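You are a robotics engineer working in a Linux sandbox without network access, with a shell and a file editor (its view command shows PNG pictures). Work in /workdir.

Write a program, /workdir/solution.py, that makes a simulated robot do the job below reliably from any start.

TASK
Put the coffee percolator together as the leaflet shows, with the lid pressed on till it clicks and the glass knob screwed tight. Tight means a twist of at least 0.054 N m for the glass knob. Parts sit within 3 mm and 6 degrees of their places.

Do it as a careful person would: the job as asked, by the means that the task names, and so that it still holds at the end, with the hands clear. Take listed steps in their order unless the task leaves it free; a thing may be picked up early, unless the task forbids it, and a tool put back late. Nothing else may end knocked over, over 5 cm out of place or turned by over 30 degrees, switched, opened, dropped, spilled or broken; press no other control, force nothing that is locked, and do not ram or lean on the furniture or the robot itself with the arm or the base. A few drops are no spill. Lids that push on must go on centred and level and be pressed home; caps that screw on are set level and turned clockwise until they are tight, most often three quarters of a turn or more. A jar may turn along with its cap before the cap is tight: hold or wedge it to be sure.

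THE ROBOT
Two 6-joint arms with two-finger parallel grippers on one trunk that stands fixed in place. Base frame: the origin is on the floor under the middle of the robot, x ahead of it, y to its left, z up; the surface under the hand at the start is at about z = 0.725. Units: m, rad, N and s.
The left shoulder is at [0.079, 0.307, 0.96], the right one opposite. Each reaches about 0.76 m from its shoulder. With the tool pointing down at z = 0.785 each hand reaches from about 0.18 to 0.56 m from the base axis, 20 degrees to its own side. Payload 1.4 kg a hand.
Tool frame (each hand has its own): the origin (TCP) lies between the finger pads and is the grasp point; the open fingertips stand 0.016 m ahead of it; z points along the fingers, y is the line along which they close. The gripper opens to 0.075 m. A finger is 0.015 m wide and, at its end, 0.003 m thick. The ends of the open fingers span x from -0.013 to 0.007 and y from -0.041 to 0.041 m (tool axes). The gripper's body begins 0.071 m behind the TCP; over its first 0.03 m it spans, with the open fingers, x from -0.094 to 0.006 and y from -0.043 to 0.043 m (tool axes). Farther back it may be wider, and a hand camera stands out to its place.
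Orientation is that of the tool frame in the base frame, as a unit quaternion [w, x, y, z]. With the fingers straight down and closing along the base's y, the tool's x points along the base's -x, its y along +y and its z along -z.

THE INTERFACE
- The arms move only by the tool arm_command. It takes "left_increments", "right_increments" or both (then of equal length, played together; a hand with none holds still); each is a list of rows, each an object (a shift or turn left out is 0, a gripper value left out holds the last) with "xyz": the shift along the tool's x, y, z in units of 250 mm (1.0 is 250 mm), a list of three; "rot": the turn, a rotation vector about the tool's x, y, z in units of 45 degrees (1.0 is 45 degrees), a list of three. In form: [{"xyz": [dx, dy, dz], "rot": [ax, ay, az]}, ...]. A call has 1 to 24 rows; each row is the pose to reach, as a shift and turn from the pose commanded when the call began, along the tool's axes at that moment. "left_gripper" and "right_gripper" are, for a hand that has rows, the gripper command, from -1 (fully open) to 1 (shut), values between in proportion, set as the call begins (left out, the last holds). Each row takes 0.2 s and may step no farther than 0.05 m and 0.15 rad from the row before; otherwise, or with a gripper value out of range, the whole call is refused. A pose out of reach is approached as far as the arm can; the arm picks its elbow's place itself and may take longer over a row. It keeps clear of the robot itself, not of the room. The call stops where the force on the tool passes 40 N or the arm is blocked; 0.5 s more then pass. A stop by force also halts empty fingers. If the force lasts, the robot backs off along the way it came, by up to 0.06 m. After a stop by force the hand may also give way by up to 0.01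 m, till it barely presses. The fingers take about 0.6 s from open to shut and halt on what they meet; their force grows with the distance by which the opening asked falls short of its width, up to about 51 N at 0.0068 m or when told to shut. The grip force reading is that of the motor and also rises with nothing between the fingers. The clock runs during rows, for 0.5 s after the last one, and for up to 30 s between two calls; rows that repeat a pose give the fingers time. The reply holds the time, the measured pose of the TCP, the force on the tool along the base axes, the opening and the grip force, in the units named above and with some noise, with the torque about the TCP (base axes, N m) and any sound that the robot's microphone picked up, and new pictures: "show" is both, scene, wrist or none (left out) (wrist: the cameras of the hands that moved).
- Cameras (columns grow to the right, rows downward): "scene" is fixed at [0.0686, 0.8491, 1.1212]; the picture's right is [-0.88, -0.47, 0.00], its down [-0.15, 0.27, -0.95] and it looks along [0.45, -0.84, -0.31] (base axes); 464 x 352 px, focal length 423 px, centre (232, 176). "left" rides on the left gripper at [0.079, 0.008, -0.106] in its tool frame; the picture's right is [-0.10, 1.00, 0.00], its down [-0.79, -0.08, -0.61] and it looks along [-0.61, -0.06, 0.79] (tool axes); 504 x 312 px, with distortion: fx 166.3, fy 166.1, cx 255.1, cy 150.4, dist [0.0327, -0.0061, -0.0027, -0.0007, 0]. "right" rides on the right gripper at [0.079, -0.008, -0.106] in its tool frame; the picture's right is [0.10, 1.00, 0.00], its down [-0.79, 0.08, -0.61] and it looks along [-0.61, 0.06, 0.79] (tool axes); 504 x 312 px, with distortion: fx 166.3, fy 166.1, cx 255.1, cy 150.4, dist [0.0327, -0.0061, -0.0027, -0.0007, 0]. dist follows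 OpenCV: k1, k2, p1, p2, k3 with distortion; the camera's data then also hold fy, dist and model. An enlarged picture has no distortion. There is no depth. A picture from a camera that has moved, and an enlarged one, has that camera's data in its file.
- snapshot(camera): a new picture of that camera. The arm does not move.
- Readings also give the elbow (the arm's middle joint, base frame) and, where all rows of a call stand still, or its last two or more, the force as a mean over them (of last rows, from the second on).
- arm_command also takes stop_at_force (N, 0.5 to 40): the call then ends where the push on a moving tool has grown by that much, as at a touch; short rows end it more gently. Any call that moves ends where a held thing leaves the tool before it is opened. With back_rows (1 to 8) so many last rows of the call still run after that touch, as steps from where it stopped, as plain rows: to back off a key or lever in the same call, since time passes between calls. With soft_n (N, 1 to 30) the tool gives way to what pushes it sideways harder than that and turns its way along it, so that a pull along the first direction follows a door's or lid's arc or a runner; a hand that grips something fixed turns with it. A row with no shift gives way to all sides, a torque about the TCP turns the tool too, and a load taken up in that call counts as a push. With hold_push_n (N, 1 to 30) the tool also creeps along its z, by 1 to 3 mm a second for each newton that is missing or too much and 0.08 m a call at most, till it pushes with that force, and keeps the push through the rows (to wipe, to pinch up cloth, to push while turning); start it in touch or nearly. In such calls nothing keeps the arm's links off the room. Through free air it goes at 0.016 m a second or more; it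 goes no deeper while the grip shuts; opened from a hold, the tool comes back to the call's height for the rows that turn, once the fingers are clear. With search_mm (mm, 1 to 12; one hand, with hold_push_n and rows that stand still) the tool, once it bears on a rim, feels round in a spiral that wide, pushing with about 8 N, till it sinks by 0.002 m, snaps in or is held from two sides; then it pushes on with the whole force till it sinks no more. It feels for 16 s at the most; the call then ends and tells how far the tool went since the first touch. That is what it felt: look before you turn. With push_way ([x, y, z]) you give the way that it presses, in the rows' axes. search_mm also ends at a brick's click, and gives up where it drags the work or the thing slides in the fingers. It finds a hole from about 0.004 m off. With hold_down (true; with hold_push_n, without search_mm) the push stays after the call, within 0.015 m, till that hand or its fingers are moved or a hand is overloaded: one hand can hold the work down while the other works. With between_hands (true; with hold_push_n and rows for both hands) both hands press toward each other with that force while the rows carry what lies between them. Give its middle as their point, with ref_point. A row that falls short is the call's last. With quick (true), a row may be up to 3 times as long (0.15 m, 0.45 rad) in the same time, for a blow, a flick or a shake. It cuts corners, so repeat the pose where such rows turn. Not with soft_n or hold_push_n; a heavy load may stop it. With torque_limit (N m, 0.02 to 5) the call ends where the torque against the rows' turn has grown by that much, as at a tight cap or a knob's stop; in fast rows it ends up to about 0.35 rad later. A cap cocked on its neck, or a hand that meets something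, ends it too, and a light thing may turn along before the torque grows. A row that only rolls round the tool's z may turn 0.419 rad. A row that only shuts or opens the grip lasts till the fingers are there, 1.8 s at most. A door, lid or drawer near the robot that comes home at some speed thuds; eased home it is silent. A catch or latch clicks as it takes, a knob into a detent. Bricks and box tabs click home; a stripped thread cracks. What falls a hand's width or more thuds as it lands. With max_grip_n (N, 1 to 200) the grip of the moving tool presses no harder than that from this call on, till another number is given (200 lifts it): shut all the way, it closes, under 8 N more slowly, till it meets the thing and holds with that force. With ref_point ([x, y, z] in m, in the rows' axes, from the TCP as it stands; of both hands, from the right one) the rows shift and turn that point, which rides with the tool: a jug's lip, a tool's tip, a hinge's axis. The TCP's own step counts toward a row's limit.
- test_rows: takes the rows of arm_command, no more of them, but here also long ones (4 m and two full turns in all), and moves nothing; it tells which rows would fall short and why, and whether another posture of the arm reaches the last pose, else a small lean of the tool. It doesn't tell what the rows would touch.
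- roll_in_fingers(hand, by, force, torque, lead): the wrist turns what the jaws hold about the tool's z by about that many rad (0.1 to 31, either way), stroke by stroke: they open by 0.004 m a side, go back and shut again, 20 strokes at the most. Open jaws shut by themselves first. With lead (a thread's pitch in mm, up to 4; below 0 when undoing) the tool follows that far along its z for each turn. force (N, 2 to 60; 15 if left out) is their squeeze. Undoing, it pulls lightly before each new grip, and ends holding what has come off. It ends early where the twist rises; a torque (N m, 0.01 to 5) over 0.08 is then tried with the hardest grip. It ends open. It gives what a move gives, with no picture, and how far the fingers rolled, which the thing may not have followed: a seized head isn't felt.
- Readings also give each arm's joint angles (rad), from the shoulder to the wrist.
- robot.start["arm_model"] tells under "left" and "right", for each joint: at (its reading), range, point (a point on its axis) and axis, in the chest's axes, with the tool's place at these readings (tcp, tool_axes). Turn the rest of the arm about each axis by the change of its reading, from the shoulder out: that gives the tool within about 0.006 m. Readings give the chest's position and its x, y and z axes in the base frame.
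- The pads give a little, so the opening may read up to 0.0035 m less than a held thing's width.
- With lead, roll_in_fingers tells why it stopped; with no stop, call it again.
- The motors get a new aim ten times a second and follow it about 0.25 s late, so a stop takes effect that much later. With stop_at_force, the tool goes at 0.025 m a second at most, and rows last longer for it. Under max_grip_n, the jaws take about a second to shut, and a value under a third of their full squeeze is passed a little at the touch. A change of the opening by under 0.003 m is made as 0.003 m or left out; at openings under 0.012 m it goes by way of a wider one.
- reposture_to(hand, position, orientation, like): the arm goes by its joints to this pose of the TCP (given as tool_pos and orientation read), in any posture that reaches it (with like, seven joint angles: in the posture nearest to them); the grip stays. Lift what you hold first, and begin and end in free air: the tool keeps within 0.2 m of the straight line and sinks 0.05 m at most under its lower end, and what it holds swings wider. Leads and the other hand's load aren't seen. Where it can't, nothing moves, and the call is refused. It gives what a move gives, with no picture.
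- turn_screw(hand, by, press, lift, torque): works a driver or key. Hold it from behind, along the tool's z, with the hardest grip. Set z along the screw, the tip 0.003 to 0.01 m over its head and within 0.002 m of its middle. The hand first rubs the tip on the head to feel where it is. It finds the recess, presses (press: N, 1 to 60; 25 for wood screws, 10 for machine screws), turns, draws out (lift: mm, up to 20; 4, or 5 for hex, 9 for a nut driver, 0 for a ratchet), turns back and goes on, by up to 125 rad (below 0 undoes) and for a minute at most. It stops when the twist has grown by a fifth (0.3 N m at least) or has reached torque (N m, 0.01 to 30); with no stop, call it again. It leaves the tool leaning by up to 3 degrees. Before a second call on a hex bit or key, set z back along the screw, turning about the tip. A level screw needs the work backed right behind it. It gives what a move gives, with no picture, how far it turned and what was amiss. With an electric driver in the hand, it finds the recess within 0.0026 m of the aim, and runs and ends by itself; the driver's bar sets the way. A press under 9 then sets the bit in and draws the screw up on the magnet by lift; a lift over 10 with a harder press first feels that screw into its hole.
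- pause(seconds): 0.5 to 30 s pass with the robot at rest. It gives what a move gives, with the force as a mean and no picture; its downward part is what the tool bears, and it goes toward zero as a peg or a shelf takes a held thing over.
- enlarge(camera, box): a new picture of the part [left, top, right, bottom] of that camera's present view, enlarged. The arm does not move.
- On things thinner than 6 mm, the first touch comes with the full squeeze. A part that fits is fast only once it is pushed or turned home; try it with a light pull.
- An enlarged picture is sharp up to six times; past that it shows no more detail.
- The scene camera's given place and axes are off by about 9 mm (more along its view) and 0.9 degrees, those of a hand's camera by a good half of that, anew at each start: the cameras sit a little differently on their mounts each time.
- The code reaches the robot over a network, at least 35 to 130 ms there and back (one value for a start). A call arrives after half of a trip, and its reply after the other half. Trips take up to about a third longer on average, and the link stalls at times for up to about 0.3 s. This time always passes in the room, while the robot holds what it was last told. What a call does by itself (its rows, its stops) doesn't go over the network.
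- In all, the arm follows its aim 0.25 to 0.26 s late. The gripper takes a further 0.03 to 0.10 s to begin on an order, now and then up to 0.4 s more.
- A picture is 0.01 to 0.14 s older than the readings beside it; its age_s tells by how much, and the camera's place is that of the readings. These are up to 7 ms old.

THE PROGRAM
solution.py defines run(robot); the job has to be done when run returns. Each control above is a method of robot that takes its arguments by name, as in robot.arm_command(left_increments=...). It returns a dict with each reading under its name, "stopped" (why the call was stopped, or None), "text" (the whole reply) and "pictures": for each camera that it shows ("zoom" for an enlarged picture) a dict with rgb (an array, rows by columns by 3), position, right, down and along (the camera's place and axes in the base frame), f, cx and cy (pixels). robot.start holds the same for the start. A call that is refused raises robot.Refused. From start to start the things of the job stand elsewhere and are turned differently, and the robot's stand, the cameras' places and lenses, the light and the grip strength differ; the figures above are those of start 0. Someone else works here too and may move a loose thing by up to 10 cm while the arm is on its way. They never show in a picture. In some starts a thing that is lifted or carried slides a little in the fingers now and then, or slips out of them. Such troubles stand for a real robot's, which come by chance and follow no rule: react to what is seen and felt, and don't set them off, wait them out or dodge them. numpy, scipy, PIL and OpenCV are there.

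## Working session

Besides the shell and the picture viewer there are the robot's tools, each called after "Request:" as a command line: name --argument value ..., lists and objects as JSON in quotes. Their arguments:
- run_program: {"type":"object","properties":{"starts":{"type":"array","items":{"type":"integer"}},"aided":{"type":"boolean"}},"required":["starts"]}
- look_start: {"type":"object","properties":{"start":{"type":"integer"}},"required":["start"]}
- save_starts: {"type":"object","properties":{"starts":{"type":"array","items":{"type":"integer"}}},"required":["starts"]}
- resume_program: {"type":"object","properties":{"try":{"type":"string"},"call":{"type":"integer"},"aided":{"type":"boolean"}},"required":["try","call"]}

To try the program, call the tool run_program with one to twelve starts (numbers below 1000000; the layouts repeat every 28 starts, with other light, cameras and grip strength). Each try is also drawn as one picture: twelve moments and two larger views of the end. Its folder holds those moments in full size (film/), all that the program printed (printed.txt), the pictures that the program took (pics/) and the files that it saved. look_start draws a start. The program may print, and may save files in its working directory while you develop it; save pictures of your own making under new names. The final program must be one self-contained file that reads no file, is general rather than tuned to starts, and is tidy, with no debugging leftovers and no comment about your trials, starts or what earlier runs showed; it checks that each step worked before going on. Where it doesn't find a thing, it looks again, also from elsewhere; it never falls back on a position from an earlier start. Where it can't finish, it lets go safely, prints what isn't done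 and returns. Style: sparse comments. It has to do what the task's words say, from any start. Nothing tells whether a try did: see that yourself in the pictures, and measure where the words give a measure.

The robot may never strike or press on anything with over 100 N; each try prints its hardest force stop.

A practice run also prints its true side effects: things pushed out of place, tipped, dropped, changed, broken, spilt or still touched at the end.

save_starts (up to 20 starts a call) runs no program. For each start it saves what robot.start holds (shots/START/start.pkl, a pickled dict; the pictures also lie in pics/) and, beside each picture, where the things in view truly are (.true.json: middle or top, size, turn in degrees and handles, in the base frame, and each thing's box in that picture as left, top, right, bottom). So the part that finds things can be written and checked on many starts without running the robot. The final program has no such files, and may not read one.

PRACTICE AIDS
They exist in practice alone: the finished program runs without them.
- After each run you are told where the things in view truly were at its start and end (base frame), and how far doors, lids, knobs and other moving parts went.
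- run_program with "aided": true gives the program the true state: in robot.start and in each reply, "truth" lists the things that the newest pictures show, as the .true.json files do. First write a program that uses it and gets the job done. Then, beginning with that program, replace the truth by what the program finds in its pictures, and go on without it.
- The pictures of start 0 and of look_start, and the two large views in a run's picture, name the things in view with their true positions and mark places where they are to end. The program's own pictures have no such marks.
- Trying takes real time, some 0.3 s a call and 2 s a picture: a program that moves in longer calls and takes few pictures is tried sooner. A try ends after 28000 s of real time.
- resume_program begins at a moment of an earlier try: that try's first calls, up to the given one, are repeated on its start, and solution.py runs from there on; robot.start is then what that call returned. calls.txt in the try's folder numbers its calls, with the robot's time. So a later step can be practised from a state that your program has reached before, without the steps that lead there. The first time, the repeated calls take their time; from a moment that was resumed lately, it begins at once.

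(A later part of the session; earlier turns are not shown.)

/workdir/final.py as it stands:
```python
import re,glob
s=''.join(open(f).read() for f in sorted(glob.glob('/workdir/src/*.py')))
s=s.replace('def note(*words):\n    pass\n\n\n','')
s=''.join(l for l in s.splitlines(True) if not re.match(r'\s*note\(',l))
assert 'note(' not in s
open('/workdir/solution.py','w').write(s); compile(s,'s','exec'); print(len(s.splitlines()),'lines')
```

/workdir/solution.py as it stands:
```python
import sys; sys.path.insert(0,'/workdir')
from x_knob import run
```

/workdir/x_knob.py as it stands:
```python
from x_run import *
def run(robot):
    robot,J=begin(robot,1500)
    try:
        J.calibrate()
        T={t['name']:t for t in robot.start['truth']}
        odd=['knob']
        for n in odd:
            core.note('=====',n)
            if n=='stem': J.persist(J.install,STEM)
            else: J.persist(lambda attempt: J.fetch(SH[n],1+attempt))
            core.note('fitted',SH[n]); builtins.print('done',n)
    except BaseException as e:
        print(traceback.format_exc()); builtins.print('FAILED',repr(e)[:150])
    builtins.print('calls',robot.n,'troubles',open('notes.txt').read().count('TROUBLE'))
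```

```bash
cd /workdir && cat src/a_base.py src/b_view.py src/c1b_mount.py src/f_find.py
```

```text
"""Assemble a coffee percolator: stem, spring, basket, filter disc, spreader plate, lid, knob."""
from collections import namedtuple
from contextlib import suppress
from copy import copy

import cv2
import numpy as np
from scipy.linalg import block_diag
from scipy.spatial.transform import Rotation

cv2.setNumThreads(1)
MM = 1e-3
TABLE = 0.725
BOARD = TABLE + 8 * MM
UP = np.array([0.0, 0.0, 1.0])
HANDS = ("left", "right")
TIP = np.array([0.0, 0.0, 0.016])

Pose = namedtuple("Pose", "p R")
STILL = Pose(np.zeros(3), np.eye(3))


class Trouble(Exception):
    """A step did not work."""


# ---------------------------------------------------------------- geometry

def norm(v):
    return np.linalg.norm(v, axis=-1)


def unit(v):
    return v / np.maximum(norm(v), 1e-12)[..., None]


def turn(rotvec):
    return Rotation.from_rotvec(rotvec).as_matrix()


def rotvec(R):
    return Rotation.from_matrix(R).as_rotvec()


def angle(a, b):
    return np.degrees(np.arctan2(norm(np.cross(a, b)), np.sum(a * b, -1)))


def swing(a, b):
    """The least rotation that takes direction a to direction b."""
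    side = np.cross(a, b)
    return turn((unit(side) if norm(side) > 1e-9 else np.array([1.0, 0, 0])) * np.radians(angle(a, b)))


def level(way):
    return np.stack([np.cos(way), np.sin(way), 0 * way], -1)


def compose(a, b):
    return Pose(a.p + b.p @ a.R.T, a.R @ b.R)


def carried(poses, points):
    return poses.p[..., None, :] + points @ np.swapaxes(poses.R, -1, -2)


def invert(a):
    return Pose(-a.p @ a.R, a.R.T)


def shifted(a, by):
    return Pose(a.p + by, a.R)


def about(point, spin):
    """The motion that turns things about this point."""
    return Pose(point - turn(spin) @ point, turn(spin))


def tool_axes(way, pitch, roll=0.0):
    """Fingers down, leaning by pitch (degrees) toward this way (rad)."""
    return (turn(np.multiply.outer(way, UP)) @ turn(np.multiply.outer(np.radians(180 - pitch), [0, 1, 0]))
            @ turn(UP * np.radians(roll)))


def combinations(*values):
    return [v.ravel() for v in np.meshgrid(*values, indexing="ij")]


# ---------------------------------------------------------------- kinematics

SHOULDER = {"left": np.array([0.06, 0.3, 0.96]), "right": np.array([0.06, -0.3, 0.96])}
OFFSET, UPPER, FORE, CRANK, WRIST = 0.02, 0.264, 0.2522, 0.2402, 0.074
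HAND = np.array([0.0443, 0.0, 0.1662])
LOW = np.array([-1.7, -1.2, 0.55, -1.536, 0.1, -2.059])
HIGH = np.array([1.7, 2.059, 2.8, 1.536, 3.04, 2.059])


def heading(hand, p):
    return np.arctan2(p[1] - SHOULDER[hand][1], p[0] - SHOULDER[hand][0])


def forward(hand, q):
    out, side = np.array([np.cos(q[0]), np.sin(q[0]), 0]), np.array([-np.sin(q[0]), np.cos(q[0]), 0])
    upper, fore, wrist = (out * np.sin(t) + UP * np.cos(t) for t in (q[1], q[1] + q[2] - CRANK, q[1] + q[2] + q[3]))
    z = wrist * np.sin(q[4]) - side * np.cos(q[4])
    x = np.cross(side, wrist)
    x = x * np.cos(q[5]) + np.cross(z, x) * np.sin(q[5])
    R = np.stack([x, np.cross(z, x), z], 1)
    return Pose(SHOULDER[hand] + OFFSET * out + UPPER * upper + FORE * fore + WRIST * wrist + R @ HAND, R)


def inverse(hand, pose):
    """Joint angles for one pose or a stack of poses; out of reach, the elbow comes out straight."""
    p, R = pose
    w, z = p - R @ HAND - SHOULDER[hand], R[..., 2]
    yaw = np.arctan2(w[..., 1], w[..., 0])
    out = np.stack([np.cos(yaw), np.sin(yaw), 0 * yaw], -1)
    side = np.cross(UP, out)
    t = np.arctan2(np.sum(z * out, -1), z[..., 2]) % (2 * np.pi)
    r, h = np.sum(w * out, -1) - OFFSET - WRIST * np.sin(t), w[..., 2] - WRIST * np.cos(t)
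    bend = np.arccos(np.clip((r * r + h * h - UPPER ** 2 - FORE ** 2) / (2 * UPPER * FORE), -1, 1))
    lift = np.arctan2(r, h) - np.arctan2(FORE * np.sin(bend), UPPER + FORE * np.cos(bend))
    x = unit(np.cross(side, z))
    roll = np.arctan2(np.sum(np.cross(x, R[..., 0]) * z, -1), np.sum(x * R[..., 0], -1))
    across = np.arccos(np.clip(-np.sum(z * side, -1), -1, 1))
    return np.stack([yaw, lift, bend + CRANK, t - lift - bend - CRANK, across, roll], -1)


def joint_margin(q):
    return np.minimum(q - LOW, HIGH - q).min(-1)


def sag(q):
    """Lever arms of the hand's weight about the three pitch joints."""
    wrist = 0.12 * np.sin(q[..., 1] + q[..., 2] + q[..., 3])
    elbow = wrist + FORE * np.sin(q[..., 1] + q[..., 2] - CRANK)
    return np.stack([0 * wrist, elbow + UPPER * np.sin(q[..., 1]), elbow, wrist, 0 * wrist, 0 * wrist], -1)


class Calibration:
    """How one arm and its camera truly lie: joint offsets, sag, the camera's turn and shift on its mount."""
    MEAN = np.r_[np.zeros(6), 0.04, 0.025, 0.06, np.zeros(6)]
    SPREAD = np.r_[0.02, 0.015, 0.015, 0.04, 0.03, 0.03, [0.015] * 3, [0.006] * 3, [0.005] * 3]

    def __init__(self, hand, mount):
        self.hand, self.given_mount, self.values = hand, mount, self.MEAN.copy()
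        self.local = STILL  # what is left over near the present place of work

    def error(self, q):
        return self.values[:6] + np.r_[0, self.values[6:9], 0, 0] * sag(q)

    def true(self, read):
        q = inverse(self.hand, read)
        rest = compose(invert(forward(self.hand, q)), read)
        return compose(self.local, compose(forward(self.hand, q + self.error(q)), rest))

    def joints(self, true):
        q = inverse(self.hand, compose(invert(self.local), true))
        return q - self.error(q - self.error(q))

    def mount(self):
        """The camera in the tool frame; its turn is taken about the fingertips, which it sees."""
        R = turn(self.values[9:12])
        return compose(Pose(self.values[12:] + TIP - R @ TIP, R), self.given_mount)


# ---------------------------------------------------------------- pictures

def camera_pose(picture):
    u, _, v = np.linalg.svd(np.stack([picture[k] for k in ("right", "down", "along")], 1))
    return Pose(np.array(picture["position"], float), u @ v)


def log_tones(rgb):
    return np.log(rgb.astype(np.float32) + 20)


class View:
    """A hand camera's picture, placed by the arm's calibration."""

    def __init__(self, picture, calibration, gap):
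        self.rgb, self.calibration, self.gap = picture["rgb"], calibration, gap
        self.f = np.array([picture["f"], picture.get("fy", picture["f"])])
        self.centre = np.array([picture["cx"], picture["cy"]]) - 0.5
        self.dist = picture.get("dist")
        self.size = np.array(self.rgb.shape[1::-1])
        self.read = compose(camera_pose(picture), invert(calibration.given_mount))
        self.layers, self.smoothed = log_tones(self.rgb), {}
        self.other_hand = None
        self.place()

    def place(self):
        self.tool = self.calibration.true(self.read)
        self.p, self.R = compose(self.tool, self.calibration.mount())

    def project(self, points):
        c = (points - self.p) @ self.R
        xy = np.clip(c[..., :2] / np.maximum(c[..., 2:], 1e-4), -2.2, 2.2)
        if self.dist is not None:
            k1, k2, p1, p2, _ = self.dist
            x, y = xy[..., 0], xy[..., 1]
            r = x * x + y * y
            g = 1 + k1 * r + k2 * r * r
            xy = np.stack([x * g + 2 * p1 * x * y + p2 * (r + 2 * x * x),
                           y * g + p1 * (r + 2 * y * y) + 2 * p2 * x * y], -1)
        return xy * self.f + self.centre

    def contains(self, uv, margin=2):
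        return ((uv >= margin) & (uv < self.size - 1 - margin)).all(-1)

    def pixel(self, point):
        """The width that one pixel covers at this point."""
        return (point - self.p) @ self.R[:, 2] / self.f[0]

    def tones(self, sigma):
        sigma = round(sigma, 1)
        if sigma not in self.smoothed:
            self.smoothed = dict(list(self.smoothed.items())[-4:])
            self.smoothed[sigma] = cv2.GaussianBlur(self.layers, (0, 0), sigma)
        return self.smoothed[sigma]

    def with_texture(self, size):
        """This view with one more layer, in which a pattern finer than size (px) shows as a solid."""
        view, grey = copy(self), self.layers.mean(2)
        disc = cv2.getStructuringElement(cv2.MORPH_ELLIPSE, (int(np.clip(size, 2, 60)) | 1,) * 2)
        contrast = cv2.morphologyEx(grey, cv2.MORPH_CLOSE, disc) - cv2.morphologyEx(grey, cv2.MORPH_OPEN, disc)
        view.layers, view.smoothed = np.dstack([self.layers, np.clip(contrast, 0.2, 0.8)]), {}
        return view

    def unblocked(self):
        """A mask of the pixels that the hand does not cover."""
        mask = np.full(self.rgb.shape[:2], 255, np.uint8)
        for piece in hand_pieces(self.gap):
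            uv = self.project(self.tool.p + piece @ self.tool.R.T)
            cv2.fillConvexPoly(mask, cv2.convexHull(uv.astype(np.int32)), 0)
        return cv2.erode(mask, np.ones((9, 9), np.uint8), borderValue=0)


def sample(image, uv, mode=cv2.INTER_LINEAR):
    uv = uv.astype(np.float32)
    return cv2.remap(image, uv[..., 0], uv[..., 1], mode)


# Sections through a finger: place along the tool's z, far edge, near edge, thickness.
FINGER = MM * np.array([[16, -8, 6, 3], [-14, -37, 6, 8], [-40, -62, 7, 17], [-60, -96, 7, 23], [-71, -96, 7, 23]])


def hand_pieces(gap):
    """The fingers and the gripper's body as convex pieces in the tool frame."""
    pieces = [np.array([[x, side * (gap / 2 + y), z] for z, far, near, thick in FINGER[k:k + 2]
                        for x in (far, near) for y in (0, thick)])
              for side in (-1, 1) for k in range(len(FINGER) - 1)]
    return pieces + [np.array([[x, y, z] for x in (-0.094, 0.008) for y in (-0.05, 0.05) for z in (-0.068, -0.13)])]


class Map:
    """A level grid onto which pictures are laid."""

    def __init__(self, low, high, step):
        self.low, self.step = np.array(low), step
        self.xy = np.stack(np.meshgrid(*(np.arange(a, b, step) for a, b in zip(low, high)), indexing="ij"), -1)

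    def points(self, z):
        return np.dstack([self.xy, np.full(self.xy.shape[:2], z)])

    def lay(self, view, z):
        uv = view.project(self.points(z))
        return sample(view.rgb, uv, cv2.INTER_CUBIC), sample(view.unblocked(), uv, cv2.INTER_NEAREST) > 0

    def mosaic(self, views):
        """The median of the views' tones at the height of the boards, and where there is any."""
        layers = []
        for view in views:
            rgb, seen = self.lay(view, BOARD)
            seen &= norm(self.points(BOARD) - view.p) < 0.55
            layers.append(np.where(seen[..., None], log_tones(rgb), np.inf))
        layers = np.sort(layers, 0)
        count = np.isfinite(layers).sum(0, keepdims=True)
        tones = sum(np.take_along_axis(layers, np.maximum(k, 0), 0)[0] for k in ((count - 1) // 2, count // 2)) / 2
        return np.where(count[0] > 0, tones, 3).astype(np.float32), count[0, ..., 0] > 0

    def pick(self, layer, points):
        cell = np.clip((points[..., :2] - self.low) / self.step + 0.5, 0, np.array(layer.shape[:2]) - 1).astype(int)
        return layer[cell[..., 0], cell[..., 1]]

    def place(self, columns_rows):
        return self.low + np.asarray(columns_rows)[..., ::-1] * self.step


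# ---------------------------------------------------------------- calibration from the table's texture

def table_features(view):
    grid = Map(view.p[:2] - [0.25, 0.45], view.p[:2] + [0.5, 0.45], 1.2 * MM)
    rgb, seen = grid.lay(view, TABLE)
    seen &= norm(grid.points(TABLE) - view.p) < 0.6
    grey = cv2.cvtColor(rgb, cv2.COLOR_RGB2GRAY)
    grey = cv2.convertScaleAbs(grey, alpha=120 / max(np.median(grey[seen]), 10))
    keys, marks = cv2.SIFT_create(900, contrastThreshold=0.008, edgeThreshold=15).detectAndCompute(
        grey, cv2.erode(seen.astype(np.uint8), np.ones((9, 9), np.uint8)))
    if len(keys) < 12:
        return None
    xy = grid.place([k.pt for k in keys])
    return xy, unit((np.c_[xy, np.full(len(xy), TABLE)] - view.p) @ view.R), marks


def match_features(a, b):
    pairs = np.array([(m.queryIdx, m.trainIdx) for m, n in cv2.BFMatcher().knnMatch(a[2], b[2], k=2)
                      if m.distance < 0.8 * n.distance and norm(a[0][m.queryIdx] - b[0][m.trainIdx]) < 0.08])
    if len(pairs) < 12:
        return []
    _, good = cv2.findHomography(a[0][pairs[:, 0]], b[0][pairs[:, 1]], cv2.RANSAC, 3 * MM)
    if good is None or good.sum() < 12:
        return []
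    pairs = pairs[good[:, 0] > 0]
    return [(a[1][i], b[1][j]) for i, j in pairs[::len(pairs) // 50 + 1]]


def calibrate(views, calibrations):
    """Set the arms' errors so that all pictures agree on the table top. Returns the misfit that is left."""
    features = [table_features(v) for v in views]
    matches = [(i, j, a, b) for i in range(len(views)) for j in range(i) if features[i] and features[j]
               for a, b in match_features(features[i], features[j])]
    if len(matches) < 200:
        return np.inf
    first, second, ray_a, ray_b = (np.array(column) for column in zip(*matches))
    mean, spread = np.array([c.values for c in calibrations]), np.tile(Calibration.SPREAD, (len(calibrations), 1))
    spread[:, 9:] = [0.003] * 3 + [0.2 * MM] * 3

    def misfit(x):
        for c, values in zip(calibrations, mean + spread * x.reshape(mean.shape)):
            c.values = values
        for v in views:
            v.place()
        p, R = np.array([v.p for v in views]), np.array([v.R for v in views])
        spots, ranges = [], 0
        for index, ray in ((first, ray_a), (second, ray_b)):
            d = np.einsum("nij,nj->ni", R[index], ray)
            t = (TABLE - p[index, 2]) / d[:, 2]
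            spots.append((p[index] + d * t[:, None])[:, :2])
            ranges = ranges + t
        slip = (spots[0] - spots[1]) * (0.7 / ranges)[:, None] / MM
        # A feature above the table slips along this way only, so the two ways are weighed apart.
        way = unit((p[first, :2] - spots[0]) / (p[first, 2:] - TABLE) - (p[second, :2] - spots[0]) / (p[second, 2:] - TABLE))
        return np.r_[np.sum(slip * way, 1), slip[:, 0] * way[:, 1] - slip[:, 1] * way[:, 0]]

    x = np.zeros(mean.size)
    for k in range(14):
        r = misfit(x)
        if k % 4 == 0:
            J = np.stack([(misfit(x + 0.01 * e) - r) / 0.01 for e in np.eye(len(x))], 1)
        w = 0.03 / (1 + (r / max(0.7, 20 * 0.65 ** k)) ** 2)
        x -= np.linalg.solve(J.T @ (J * w[:, None]) + np.eye(len(x)), J.T @ (w * r) + x)
    return np.median(np.abs(misfit(x))) * MM


# ---------------------------------------------------------------- calibration of a camera's mount

# A finger's outline as its camera sees it (mm, y from the pad's face): along the pad, and along the back.
FINGER_OUTLINE = ([(6.7, 0.1, 16), (-4.1, 0.1, 16), (-15.3, 0.1, 4), (-23, 0.1, -8), (-31.9, 0.1, -24)],
                  [(6.7, 0.1, 16), (6.7, 2.9, 16), (6.7, 5, 4), (6.7, 7.75, -11.25), (6.7, 13.5, -25), (6.7, 18.9, -38)])


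def finger_outline(view):
    lines = [(MM * np.array(line) + [0, view.gap / 2, 0]) * [1, side, 1] for line in FINGER_OUTLINE for side in (-1, 1)]
    pieces = [(a, b) for line in lines for a, b in zip(line, line[1:])]
    points = np.vstack([np.linspace(a, b, 9)[1:-1] for a, b in pieces])
    tangents = np.repeat([unit(b - a) for a, b in pieces], 7, 0)
    return view.tool.p + points @ view.tool.R.T, tangents @ view.tool.R.T


def calibrate_mount(views, calibration):
    """Place the camera on the hand so that the fingers show where they are. Returns the share of edges that fit."""
    def place(x):
        calibration.values[9:] = Calibration.SPREAD[9:] * x
        for v in views:
            v.place()

    place(np.zeros(6))
    shifts = lattice([15 * MM] * 3, MM)
    scores = sum(sweep(v, edge_field(v, 3), *finger_outline(v), shifts @ v.tool.R.T) for v in views)
    x = np.r_[0, 0, 0, -shifts[scores.argmax()] / Calibration.SPREAD[12:]]
    for reach in (12, 8, 6, 4, 3, 2.5, 2.5):
        place(x)
        edges = [find_edges(v, *finger_outline(v), reach, max(1, reach / 5)) for v in views]
        uv, n, offset, strength = (np.concatenate(column) for column in zip(*edges))
        J = []
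        for e in 0.01 * np.eye(6):
            place(x + e)
            J.append(((np.vstack([v.project(finger_outline(v)[0]) for v in views]) - uv) * n).sum(1) / 0.01)
        J, step = np.array(J).T, np.zeros(6)
        for _ in range(4):
            w = 0.3 * strength / ((0.25 * reach) ** 2 + (offset - J @ step) ** 2)
            step = np.linalg.solve(J.T @ (J * w[:, None]) + np.eye(6), J.T @ (w * offset) - x)
        x += step
    place(x)
    return np.mean(strength * np.exp(-(offset / 1.5) ** 2))


# ---------------------------------------------------------------- finding the parts

def plane_edges(grid, views, z):
    """The views' edge directions, laid onto a level plane."""
    total, count = 0, 10
    for view in views:
        rgb, seen = grid.lay(view, z)
        distance = norm(grid.points(z) - view.p)
        weight = seen * (distance < 0.55) / distance ** 2
        total = total + directions(cv2.GaussianBlur(log_tones(rgb), (0, 0), 1), 1) * weight[..., None]
        count = count + weight
    return (total / count[..., None]).astype(np.float32)


def align_arms(views, calibrations):
    """Turn both arms about their bases until they agree on the edges that lie between them."""
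    grid, reach = Map((0.16, -0.28), (0.66, 0.28), 2 * MM), 20
    swings = np.array([np.cross(UP, [0.4, 0, 0] - SHOULDER[c.hand])[:2] for c in calibrations]).T * [-1, 1]
    for _ in range(2):
        fields = [plane_edges(grid, [v for v in views if v.calibration is c], TABLE + 4 * MM) for c in calibrations]
        first, second = (field - cv2.GaussianBlur(field, (0, 0), 5) for field in fields)
        scores = cv2.matchTemplate(first, second[reach:-reach, reach:-reach], cv2.TM_CCORR)
        shift = (np.array(np.unravel_index(scores.argmax(), scores.shape)) - reach) * grid.step
        note('align', shift * 1000)
        for c, yaw in zip(calibrations, np.linalg.solve(swings, shift)):
            c.values[0] += yaw
        for view in views:
            view.place()


def rings(field, radius):
    """How well a circle of this radius (in cells) lies on edges."""
    y, x = np.mgrid[-32:33, -32:33]
    d = np.hypot(x, y) + 1e-6
    band = np.exp(-((d - radius) / 1.2) ** 2)
    band /= band.sum() * d * d
    return cv2.filter2D(field[..., 0], -1, band * (x * x - y * y)) + cv2.filter2D(field[..., 1], -1, band * 2 * x * y)


def excess(layer, core, surround):
    """How far each spot stands out over all that lies round it (sizes in cells)."""
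    circle = cv2.circle(np.zeros((2 * surround + 1,) * 2, np.uint8), (surround, surround), surround, 1)
    return np.clip(cv2.GaussianBlur(layer, (0, 0), core) - cv2.dilate(cv2.blur(layer, (3, 3)), circle), 0, 0.3)


def spots(grid, views, sizes):
    """A map of clutter, and for each size a map of spots that are greyer, lighter or darker than their ground."""
    totals, count = 0, 30
    for view in views:
        rgb, seen = grid.lay(view, TABLE + 0.017)
        distance = norm(grid.points(TABLE) - view.p)
        weight = cv2.erode(seen.astype(np.uint8), np.ones((9, 9), np.uint8)) * (distance < 0.55) / distance ** 4
        tones = log_tones(cv2.medianBlur(rgb, 5))
        odd, grey = tones - log_tones(cv2.medianBlur(rgb, 31)), tones.mean(2)
        layers = [np.minimum(np.ptp(odd, axis=2) + 0.3 * np.abs(odd.mean(2)), 0.2)]
        layers += [excess(-np.ptp(tones, axis=2), *size) + 0.3 * (excess(grey, *size) + excess(-grey, *size)) for size in sizes]
        totals, count = totals + weight * np.array(layers), count + weight
    return [cv2.GaussianBlur(total / count, (0, 0), 1.5) for total in totals]


def likelihoods(world, views):
    """A map for each part, in the order in which they are best told from the rest."""
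    grid = world.table.map
    high, middle, low = (plane_edges(grid, views, TABLE + z) for z in (0.135, 0.045, 0.013))
    clutter, stem, knob, spring = spots(grid, views, [(4, 20), (3, 16), (1.5, 10)])
    fresh = excess(np.maximum(clutter - world.bare, 0), 1.5, 16)
    world.bare = np.minimum(world.bare, cv2.dilate(clutter, np.ones((5, 5), np.uint8)))
    cells = MM / grid.step
    maps = {POT: rings(high, 46.6 * cells), BASKET: rings(middle, 35 * cells), LID: rings(low, 49.5 * cells),
            DISC: rings(low, 28.4 * cells) + rings(low, 12 * cells), PLATE: rings(low, 37.4 * cells),
            STEM: rings(low, 24 * cells) + 2 * stem, KNOB: knob - 0.4 * spring, SPRING: spring}
    near_boards = np.clip((world.table.among_boards + 0.2) / 0.08, 0, 1)
    wanted = next(shape for shape in (*PARTS, POT) if shape not in world.fitted)
    return {shape: layer * near_boards + fresh * (shape is wanted) for shape, layer in maps.items()}


def resting(lead, table):
    """The ways in which a part may rest near this lead, in families of like poses."""
    shape, centre = lead.shape, lead.p if lead.shape is STEM else lead.middle
    spot = np.r_[centre[:2], table.height(centre)]
    if shape not in RESTS:
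        return [[Body(shape, spot)] + [Body(shape, spot + 2 * MM * UP, UP + 0.2 * level(way)) for way in np.arange(6) * np.pi / 3]]
    ways = np.radians({STEM: np.arange(0, 360, 6), SPRING: np.arange(0, 180, 15), KNOB: np.arange(0, 360, 20)}[shape])
    families = [[laid(shape, spot, way, tilt) for way in (ways if tilt % 180 else ways[:1])] for tilt in RESTS[shape]]
    return [[body.shifted((spot - body.p) * [1, 1, 0] * (shape is STEM)) for body in family] for family in families]


def best_views(views, point, count):
    def worth(view):
        uv = view.project(point + 0.03 * level(np.arange(4) * np.pi / 2))
        return (sample(view.unblocked(), uv[None], cv2.INTER_NEAREST) > 0).all() / norm(view.p - point)
    return sorted(views, key=worth)[-count:]


def find_leads(world, views):
    """For each loose part, the bodies that may be it, likeliest first; the first goes into the world."""
    table, leads = world.table, {}
    points = table.map.points(TABLE).reshape(-1, 3)
    points[:, 2] = table.height(points)
    allowed = (table.top & (table.off_beakers > 0.02)).ravel()
    layers = {shape: np.where(allowed, layer.ravel(), -1) for shape, layer in likelihoods(world, views).items()
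              if shape not in world.fitted}
    world.bodies = {shape: body for shape, body in world.bodies.items() if shape is POT or shape in world.fitted}
    shape = COVERED if LID in world.fitted else POT
    pots = [Body(shape, np.r_[points[k, :2], TABLE]) for k in peaks(layers.pop(POT), points, 0.025, 2)]
    pot = max((locate([body], best_views(views, body.top, 4), Doubt(8 * MM, 0.1, 0.1 * MM)) for body in pots), key=lambda body: body.score)
    if POT in world.bodies:
        world.move_pot((pot.p - world.pot.p) * [1, 1, 0])
    else:
        world.bodies[POT] = Body(POT, np.r_[pot.p[:2], TABLE])
    for shape, scores in layers.items():
        for body in world.around(shape):
            for point in np.linspace(body.p, body.top, 6):
                scores[norm((points - point)[:, :2]) < body.shape.radius + 8 * MM] = -1
        bodies = [Body(shape, points[k]) for k in peaks(scores, points, 0.025, 4)]
        if shape is STEM:
            bodies = [locate(sum(resting(body, table), []), best_views(views, body.p, 2), Doubt(0.012, 3, 2 * MM), world.around(shape), 2)
                      for body in bodies]
            bodies.sort(key=lambda body: -body.score)
        leads[shape], world.bodies[shape] = bodies, bodies[0]
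    return leads
```

```bash
cd /workdir && python3 final.py && awk '{ if (length($0)>140) c++ } END {print c" lines over 140"}' solution.py && python3 -m pyflakes solution.py 2>&1 | head
```

```text
1926 lines
3 lines over 140
python3.13: No module named pyflakes
```

Request:
run_program --starts '[2,3]'

```text
start 2: the program ran to its end; ended at 882 s after 574 calls; force stops 0; side effects: none; picture: runs/026_start2/film.png
truly, at the start (base frame, m): percolator pot middle [0.541, 0.194, 0.792], turned -77.0 degrees; pump stem middle [0.507, 0.42, 0.804], turned 99.0 degrees; basket spring middle [0.294, 0.012, 0.733], turned 47.0 degrees; grounds basket middle [0.263, 0.347, 0.753], turned -177.0 degrees; filter disc middle [0.453, -0.15, 0.738], turned -55.0 degrees; spreader plate middle [0.346, 0.504, 0.742], turned 106.0 degrees; percolator lid middle [0.43, 0.002, 0.749], turned 88.0 degrees; glass knob middle [0.312, -0.134, 0.748], turned 151.0 degrees; teal prep board middle [0.444, -0.083, 0.729], turned -70.0 degrees; blue prep board middle [0.396, 0.431, 0.729], turned -87.0 degrees; yellow beaker middle [0.535, -0.35, 0.769], turned -90.0 degrees
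truly, at the end (base frame, m): percolator pot middle [0.543, 0.192, 0.792], turned -87.0 degrees; grounds basket middle [0.542, 0.194, 0.826], turned -137.0 degrees; spreader plate middle [0.542, 0.194, 0.849], turned 46.0 degrees; percolator lid middle [0.543, 0.195, 0.87], turned 113.0 degrees; glass knob middle [0.543, 0.195, 0.895], turned -170.0 degrees; blue prep board middle [0.396, 0.431, 0.729], turned -87.0 degrees; yellow beaker middle [0.535, -0.35, 0.769], turned -90.0 degrees; yellow beaker lid middle [0.525, -0.455, 0.735], turned -90.0 degrees; teal prep board middle [0.444, -0.083, 0.729], turned -70.0 degrees; green beaker lid middle [0.525, -0.55, 0.735], turned -90.0 degrees; green beaker middle [0.63, -0.305, 0.769], turned -90.0 degrees; purple beaker lid middle [0.525, -0.645, 0.735], turned -90.0 degrees
The percolator is put together: the lid is pressed home and the knob is tight.

start 3: the program ran to its end; ended at 1354 s after 845 calls; force stops 0; side effects: none; picture: runs/026_start3/film.png
truly, at the start (base frame, m): percolator pot middle [0.325, 0.09, 0.792], turned 173.0 degrees; pump stem middle [0.484, 0.31, 0.804], turned -48.0 degrees; basket spring middle [0.228, -0.253, 0.741], turned -34.0 degrees; grounds basket middle [0.244, 0.314, 0.753], turned 23.0 degrees; filter disc middle [0.35, -0.276, 0.737], turned -172.0 degrees; spreader plate middle [0.37, 0.469, 0.74], turned 142.0 degrees; percolator lid middle [0.446, -0.101, 0.749], turned -117.0 degrees; glass knob middle [0.267, -0.006, 0.74], turned -30.0 degrees; blue prep board middle [0.361, 0.347, 0.729], turned -82.0 degrees; teal prep board middle [0.347, -0.16, 0.729], turned -85.0 degrees; yellow beaker middle [0.485, -0.4, 0.769],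 turned -90.0 degrees; green beaker middle [0.58, -0.355, 0.769], turned -90.0 degrees; yellow beaker lid middle [0.475, -0.505, 0.735], turned -90.0 degrees
truly, at the end (base frame, m): percolator pot middle [0.327, 0.091, 0.792], turned 165.0 degrees; spreader plate middle [0.329, 0.092, 0.849], turned 51.0 degrees; percolator lid middle [0.329, 0.09, 0.87], turned -124.0 degrees; glass knob middle [0.329, 0.09, 0.895], turned -94.0 degrees; blue prep board middle [0.361, 0.347, 0.729], turned -82.0 degrees; yellow beaker middle [0.485, -0.4, 0.769], turned -90.0 degrees; teal prep board middle [0.347, -0.16, 0.729], turned -85.0 degrees; yellow beaker lid middle [0.475, -0.505, 0.735], turned -90.0 degrees; green beaker middle [0.58, -0.355, 0.769], turned -90.0 degrees; green beaker lid middle [0.475, -0.6, 0.735], turned -90.0 degrees; purple beaker middle [0.675, -0.4, 0.769], turned -90.0 degrees
The percolator is put together: the lid is pressed home and the knob is tight.
```

```bash
cd /workdir; cp solution.py /workdir/v/solution_026.py; ls runs/026_start2 runs/026_start3/film; tail -5 runs/026_start3/calls.txt
```

```text
runs/026_start2:
calls.txt
film
film.png
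pics
printed.txt
solution.py

runs/026_start3/film:
00_0s.png
01_38s.png
02_97s.png
03_153s.png
04_221s.png
05_307s.png
06_452s.png
07_628s.png
08_816s.png
09_1011s.png
10_1187s.png
11_1354s.png
841 1342.6 s arm_command
842 1346.2 s arm_command
843 1348.1 s arm_command
844 1351.8 s arm_command
845 1353.5 s arm_command
```

View /workdir/runs/026_start3/film.png

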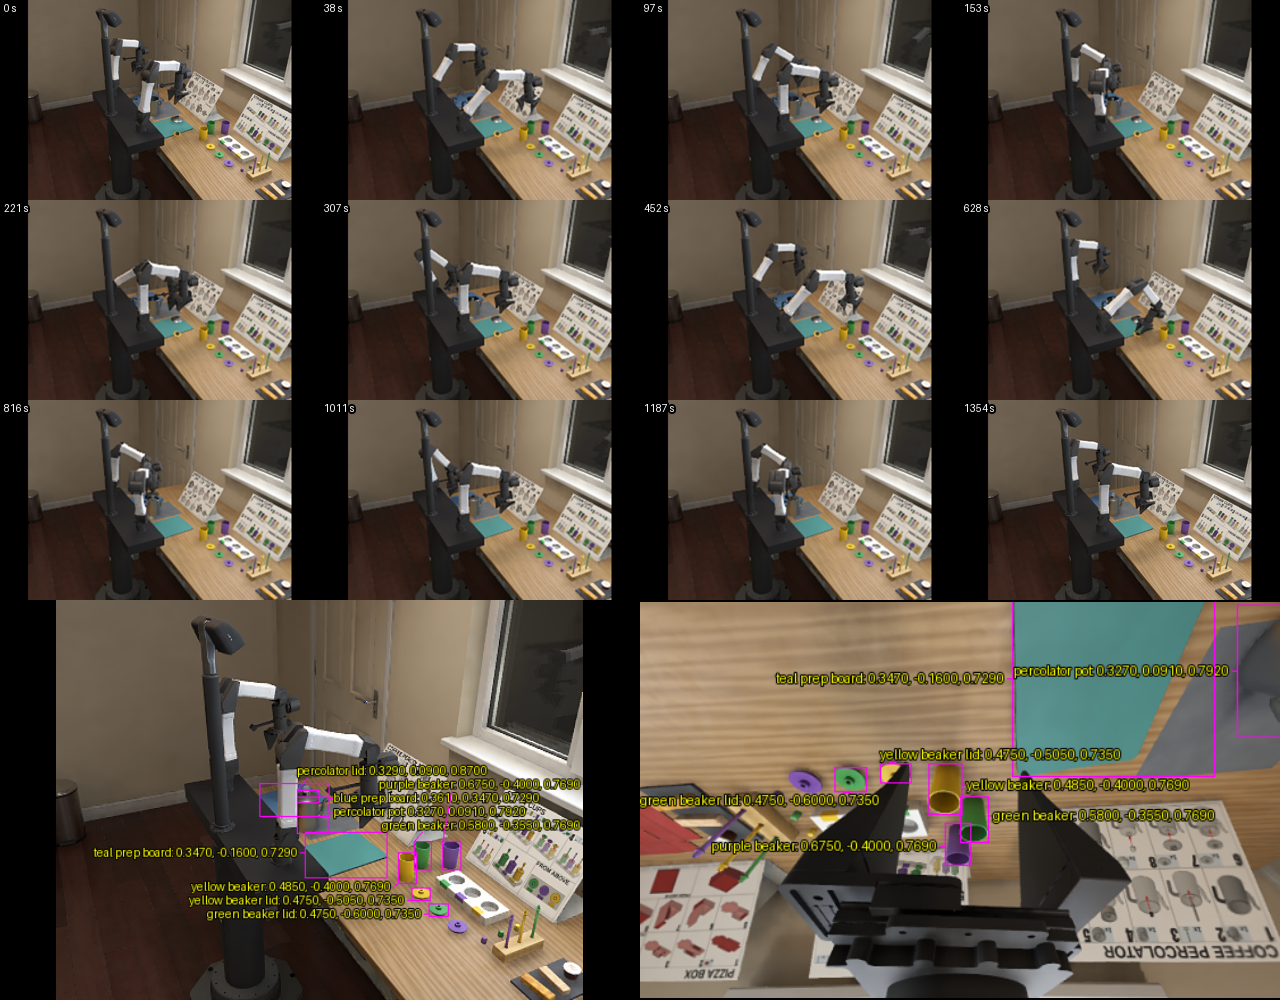

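Request:
run_program --starts '[28,29,32,34,35,38,39,40]' --aided true

```text
start 28: the program ran to its end; ended at 928 s after 583 calls; force stops 0; side effects: none; picture: runs/027_start28/film.png
truly, at the start (base frame, m): percolator pot middle [0.386, 0.041, 0.792], turned -59.0 degrees; pump stem middle [0.524, 0.245, 0.804], turned -127.0 degrees; basket spring middle [0.374, -0.177, 0.741], turned 126.0 degrees; grounds basket middle [0.39, 0.214, 0.753], turned -170.0 degrees; filter disc middle [0.32, -0.242, 0.738], turned -110.0 degrees; spreader plate middle [0.443, 0.411, 0.742], turned 158.0 degrees; percolator lid middle [0.518, -0.178, 0.749], turned 102.0 degrees; glass knob middle [0.452, -0.366, 0.74], turned -108.0 degrees; blue prep board middle [0.438, 0.32, 0.729], turned -83.0 degrees; teal prep board middle [0.433, -0.205, 0.729], turned -92.0 degrees; yellow beaker middle [0.535, -0.45, 0.769], turned -90.0 degrees; green beaker middle [0.63, -0.405, 0.769], turned -90.0 degrees
truly, at the end (base frame, m): percolator pot middle [0.385, 0.041, 0.792], turned -68.0 degrees; pump stem middle [0.383, 0.044, 0.8], turned -171.0 degrees; spreader plate middle [0.383, 0.044, 0.849], turned 96.0 degrees; percolator lid middle [0.383, 0.043, 0.87], turned 126.0 degrees; glass knob middle [0.383, 0.043, 0.895], turned -69.0 degrees; blue prep board middle [0.438, 0.32, 0.729], turned -83.0 degrees; teal prep board middle [0.433, -0.205, 0.729], turned -92.0 degrees; yellow beaker middle [0.535, -0.45, 0.769], turned -90.0 degrees; yellow beaker lid middle [0.525, -0.555, 0.735], turned -90.0 degrees; green beaker middle [0.63, -0.405, 0.769], turned -90.0 degrees; green beaker lid middle [0.525, -0.65, 0.735], turned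 -90.0 degrees
done
calls 583 troubles 0

start 29: the program ran to its end; ended at 1053 s after 658 calls; force stops 0; side effects: none; picture: runs/027_start29/film.png
truly, at the start (base frame, m): percolator pot middle [0.523, 0.08, 0.792], turned -74.0 degrees; pump stem middle [0.781, 0.305, 0.739], turned -122.0 degrees; basket spring middle [0.525, -0.147, 0.741], turned -34.0 degrees; grounds basket middle [0.411, 0.32, 0.753], turned 70.0 degrees; filter disc middle [0.382, -0.305, 0.738], turned 90.0 degrees; spreader plate middle [0.549, 0.442, 0.741], turned -41.0 degrees; percolator lid middle [0.643, -0.143, 0.747], turned 9.0 degrees; glass knob middle [0.526, -0.209, 0.748], turned -149.0 degrees; teal prep board middle [0.492, -0.242, 0.729], turned -88.0 degrees; blue prep board middle [0.525, 0.325, 0.729], turned -88.0 degrees; yellow beaker middle [0.635, -0.45, 0.769], turned -90.0 degrees
truly, at the end (base frame, m): percolator pot middle [0.523, 0.077, 0.792], turned -84.0 degrees; grounds basket middle [0.523, 0.079, 0.826], turned 22.0 degrees; spreader plate middle [0.523, 0.079, 0.849], turned -110.0 degrees; percolator lid middle [0.523, 0.079, 0.87], turned 30.0 degrees; glass knob middle [0.523, 0.079, 0.895], turned -114.0 degrees; blue prep board middle [0.525, 0.325, 0.729], turned -88.0 degrees; teal prep board middle [0.492, -0.242, 0.729], turned -88.0 degrees; yellow beaker middle [0.635, -0.45, 0.769], turned -90.0 degrees
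done
calls 658 troubles 1

start 32: the program ran to its end; ended at 951 s after 569 calls; force stops 0; side effects: none; picture: runs/027_start32/film.png
truly, at the start (base frame, m): percolator pot middle [0.571, 0.226, 0.792], turned -148.0 degrees; pump stem middle [0.775, 0.482, 0.739], turned -48.0 degrees; basket spring middle [0.489, -0.116, 0.741], turned 143.0 degrees; grounds basket middle [0.373, 0.399, 0.752], turned -39.0 degrees; filter disc middle [0.406, -0.162, 0.738], turned -174.0 degrees; spreader plate middle [0.594, 0.556, 0.742], turned -5.0 degrees; percolator lid middle [0.405, -0.041, 0.749], turned -101.0 degrees; glass knob middle [0.588, -0.144, 0.748], turned 99.0 degrees; teal prep board middle [0.507, -0.1, 0.729], turned -90.0 degrees; blue prep board middle [0.528, 0.455, 0.729], turned -87.0 degrees; yellow beaker middle [0.635, -0.3, 0.769], turned -90.0 degrees
truly, at the end (base frame, m): percolator pot middle [0.572, 0.226, 0.792], turned -157.0 degrees; pump stem middle [0.573, 0.227, 0.8], turned -176.0 degrees; grounds basket middle [0.573, 0.228, 0.826], turned -139.0 degrees; spreader plate middle [0.574, 0.227, 0.849], turned -48.0 degrees; percolator lid middle [0.574, 0.227, 0.87], turned -77.0 degrees; glass knob middle [0.574, 0.227, 0.895], turned 150.0 degrees; blue prep board middle [0.528, 0.455, 0.729], turned -87.0 degrees; yellow beaker middle [0.635, -0.3, 0.769], turned -90.0 degrees; yellow beaker lid middle [0.625, -0.405, 0.735], turned -90.0 degrees; teal prep board middle [0.507, -0.1, 0.729], turned -90.0 degrees; green beaker lid middle [0.625, -0.5, 0.735], turned -90.0 degrees
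done
calls 569 troubles 0

start 34: the program ran to its end; ended at 1433 s after 932 calls; force stops 2, the hardest at 49 N; side effects: none; picture: runs/027_start34/film.png
truly, at the start (base frame, m): percolator pot middle [0.419, 0.033, 0.792], turned 149.0 degrees; pump stem middle [0.501, 0.208, 0.804], turned 98.0 degrees; basket spring middle [0.334, -0.112, 0.732], turned 91.0 degrees; grounds basket middle [0.311, 0.292, 0.753], turned 26.0 degrees; filter disc middle [0.546, -0.321, 0.738], turned 176.0 degrees; spreader plate middle [0.604, 0.242, 0.742], turned 98.0 degrees; percolator lid middle [0.351, -0.282, 0.749], turned 21.0 degrees; glass knob middle [0.639, -0.191, 0.748], turned -12.0 degrees; blue prep board middle [0.453, 0.307, 0.729], turned -87.0 degrees; teal prep board middle [0.493, -0.212, 0.729], turned -93.0 degrees; yellow beaker middle [0.585, -0.45, 0.769], turned -90.0 degrees
truly, at the end (base frame, m): percolator pot middle [0.419, 0.032, 0.792], turned 141.0 degrees; grounds basket middle [0.419, 0.03, 0.826], turned 11.0 degrees; spreader plate middle [0.419, 0.03, 0.849], turned 51.0 degrees; percolator lid middle [0.421, 0.03, 0.87], turned 16.0 degrees; glass knob middle [0.421, 0.03, 0.895], turned -21.0 degrees; blue prep board middle [0.453, 0.307, 0.729], turned -87.0 degrees; teal prep board middle [0.493, -0.212, 0.729], turned -93.0 degrees; yellow beaker middle [0.585, -0.45, 0.769], turned -90.0 degrees; yellow beaker lid middle [0.575, -0.555, 0.735], turned -90.0 degrees
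done
calls 932 troubles 3

start 35: the program ran to its end; ended at 914 s after 594 calls; force stops 0; side effects: none; picture: runs/027_start35/film.png
truly, at the start (base frame, m): percolator pot middle [0.478, 0.043, 0.792], turned -135.0 degrees; pump stem middle [0.575, 0.22, 0.804], turned -170.0 degrees; basket spring middle [0.362, -0.106, 0.741], turned 74.0 degrees; grounds basket middle [0.411, 0.227, 0.753], turned 42.0 degrees; filter disc middle [0.283, -0.216, 0.738], turned 106.0 degrees; spreader plate middle [0.517, 0.405, 0.742], turned 3.0 degrees; percolator lid middle [0.58, -0.214, 0.749], turned 174.0 degrees; glass knob middle [0.353, -0.219, 0.748], turned -92.0 degrees; teal prep board middle [0.436, -0.206, 0.729], turned -85.0 degrees; blue prep board middle [0.436, 0.307, 0.729], turned -86.0 degrees; yellow beaker middle [0.535, -0.45, 0.769], turned -90.0 degrees
truly, at the end (base frame, m): percolator pot middle [0.479, 0.041, 0.792], turned -144.0 degrees; pump stem middle [0.483, 0.042, 0.8], turned 157.0 degrees; grounds basket middle [0.483, 0.042, 0.826], turned 26.0 degrees; spreader plate middle [0.482, 0.041, 0.849], turned -43.0 degrees; percolator lid middle [0.481, 0.042, 0.87], turned -136.0 degrees; glass knob middle [0.481, 0.042, 0.895], turned -72.0 degrees; blue prep board middle [0.436, 0.307, 0.729], turned -86.0 degrees; teal prep board middle [0.436, -0.206, 0.729], turned -85.0 degrees; yellow beaker middle [0.535, -0.45, 0.769], turned -90.0 degrees; yellow beaker lid middle [0.525, -0.555, 0.735], turned -90.0 degrees; green beaker middle [0.63, -0.405, 0.769], turned -90.0 degrees; green beaker lid middle [0.525, -0.65, 0.735], turned -90.0 degrees
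done
calls 594 troubles 0

start 38: the program ran to its end; ended at 606 s after 371 calls; force stops 0; side effects: none; picture: runs/027_start38/film.png
truly, at the start (base frame, m): percolator pot middle [0.502, 0.157, 0.792], turned 123.0 degrees; pump stem middle [0.358, 0.453, 0.804], turned 138.0 degrees; basket spring middle [0.409, -0.163, 0.741], turned 36.0 degrees; grounds basket middle [0.337, 0.318, 0.753], turned 52.0 degrees; filter disc middle [0.494, -0.186, 0.738], turned 77.0 degrees; spreader plate middle [0.499, 0.406, 0.742], turned 0.0 degrees; percolator lid middle [0.407, -0.058, 0.749], turned 129.0 degrees; glass knob middle [0.586, -0.168, 0.748], turned -158.0 degrees; teal prep board middle [0.45, -0.107, 0.729], turned -91.0 degrees; blue prep board middle [0.457, 0.424, 0.729], turned -90.0 degrees; yellow beaker middle [0.535, -0.35, 0.769], turned -90.0 degrees; green beaker middle [0.63, -0.305, 0.769], turned -90.0 degrees
truly, at the end (base frame, m): percolator pot middle [0.502, 0.157, 0.792], turned 123.0 degrees; pump stem middle [0.503, 0.155, 0.8], turned 102.0 degrees; basket spring middle [0.409, -0.163, 0.741], turned 36.0 degrees; grounds basket middle [0.337, 0.318, 0.753], turned 52.0 degrees; filter disc middle [0.494, -0.186, 0.738], turned 77.0 degrees; spreader plate middle [0.499, 0.406, 0.742], turned 0.0 degrees; percolator lid middle [0.407, -0.058, 0.749], turned 129.0 degrees; glass knob middle [0.586, -0.168, 0.748], turned -158.0 degrees; blue prep board middle [0.457, 0.424, 0.729], turned -90.0 degrees; yellow beaker middle [0.535, -0.35, 0.769], turned -90.0 degrees; yellow beaker lid middle [0.525, -0.455, 0.735], turned -90.0 degrees; teal prep board middle [0.45, -0.107, 0.729], turned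 -91.0 degrees; green beaker lid middle [0.525, -0.55, 0.735], turned -90.0 degrees; green beaker middle [0.63, -0.305, 0.769], turned -90.0 degrees; purple beaker lid middle [0.525, -0.645, 0.735], turned -90.0 degrees
FAILED Trouble('the spring is not where it was seen')
calls 371 troubles 6

start 39: the program ran to its end; ended at 1103 s after 766 calls; force stops 0; side effects: none; picture: runs/027_start39/film.png
truly, at the start (base frame, m): percolator pot middle [0.515, 0.112, 0.792], turned 113.0 degrees; pump stem middle [0.661, 0.299, 0.804], turned 56.0 degrees; basket spring middle [0.637, -0.049, 0.732], turned -179.0 degrees; grounds basket middle [0.524, 0.456, 0.753], turned 105.0 degrees; filter disc middle [0.558, -0.25, 0.738], turned -143.0 degrees; spreader plate middle [0.658, 0.418, 0.742], turned -59.0 degrees; percolator lid middle [0.529, -0.13, 0.749], turned 49.0 degrees; glass knob middle [0.373, -0.248, 0.748], turned -90.0 degrees; teal prep board middle [0.51, -0.197, 0.729], turned -82.0 degrees; blue prep board middle [0.555, 0.367, 0.729], turned -93.0 degrees
truly, at the end (base frame, m): percolator pot middle [0.515, 0.11, 0.792], turned 104.0 degrees; pump stem middle [0.517, 0.106, 0.8], turned 32.0 degrees; grounds basket middle [0.518, 0.106, 0.826], turned 51.0 degrees; spreader plate middle [0.517, 0.107, 0.849], turned -109.0 degrees; percolator lid middle [0.516, 0.107, 0.87], turned 69.0 degrees; glass knob middle [0.516, 0.107, 0.895], turned -54.0 degrees; teal prep board middle [0.51, -0.197, 0.729], turned -82.0 degrees; blue prep board middle [0.555, 0.367, 0.729], turned -93.0 degrees; yellow beaker middle [0.635, -0.4, 0.769], turned -90.0 degrees; yellow beaker lid middle [0.625, -0.505, 0.735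], turned -90.0 degrees
done
calls 766 troubles 0

start 40: the program ran to its end; ended at 1060 s after 673 calls; force stops 0; side effects: none; picture: runs/027_start40/film.png
truly, at the start (base frame, m): percolator pot middle [0.427, 0.129, 0.792], turned 166.0 degrees; pump stem middle [0.725, 0.359, 0.739], turned 99.0 degrees; basket spring middle [0.625, -0.126, 0.741], turned 77.0 degrees; grounds basket middle [0.46, 0.268, 0.753], turned -60.0 degrees; filter disc middle [0.347, -0.031, 0.73], turned -138.0 degrees; spreader plate middle [0.537, 0.445, 0.742], turned -159.0 degrees; percolator lid middle [0.432, -0.228, 0.749], turned 97.0 degrees; glass knob middle [0.529, -0.143, 0.748], turned 101.0 degrees; teal prep board middle [0.522, -0.159, 0.729], turned -86.0 degrees; blue prep board middle [0.478, 0.37, 0.729], turned -85.0 degrees; yellow beaker middle [0.585, -0.4, 0.769], turned -90.0 degrees
truly, at the end (base frame, m): percolator pot middle [0.429, 0.131, 0.792], turned 158.0 degrees; spreader plate middle [0.43, 0.131, 0.849], turned 154.0 degrees; percolator lid middle [0.431, 0.13, 0.87], turned 130.0 degrees; glass knob middle [0.431, 0.13, 0.895], turned 134.0 degrees; blue prep board middle [0.478, 0.37, 0.729], turned -85.0 degrees; yellow beaker middle [0.585, -0.4, 0.769], turned -90.0 degrees; teal prep board middle [0.522, -0.159, 0.729], turned -86.0 degrees; yellow beaker lid middle [0.575, -0.505, 0.735], turned -90.0 degrees; green beaker middle [0.68, -0.355, 0.769], turned -90.0 degrees; green beaker lid middle [0.575, -0.6, 0.735], turned -90.0 degrees
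done
calls 673 troubles 1
```

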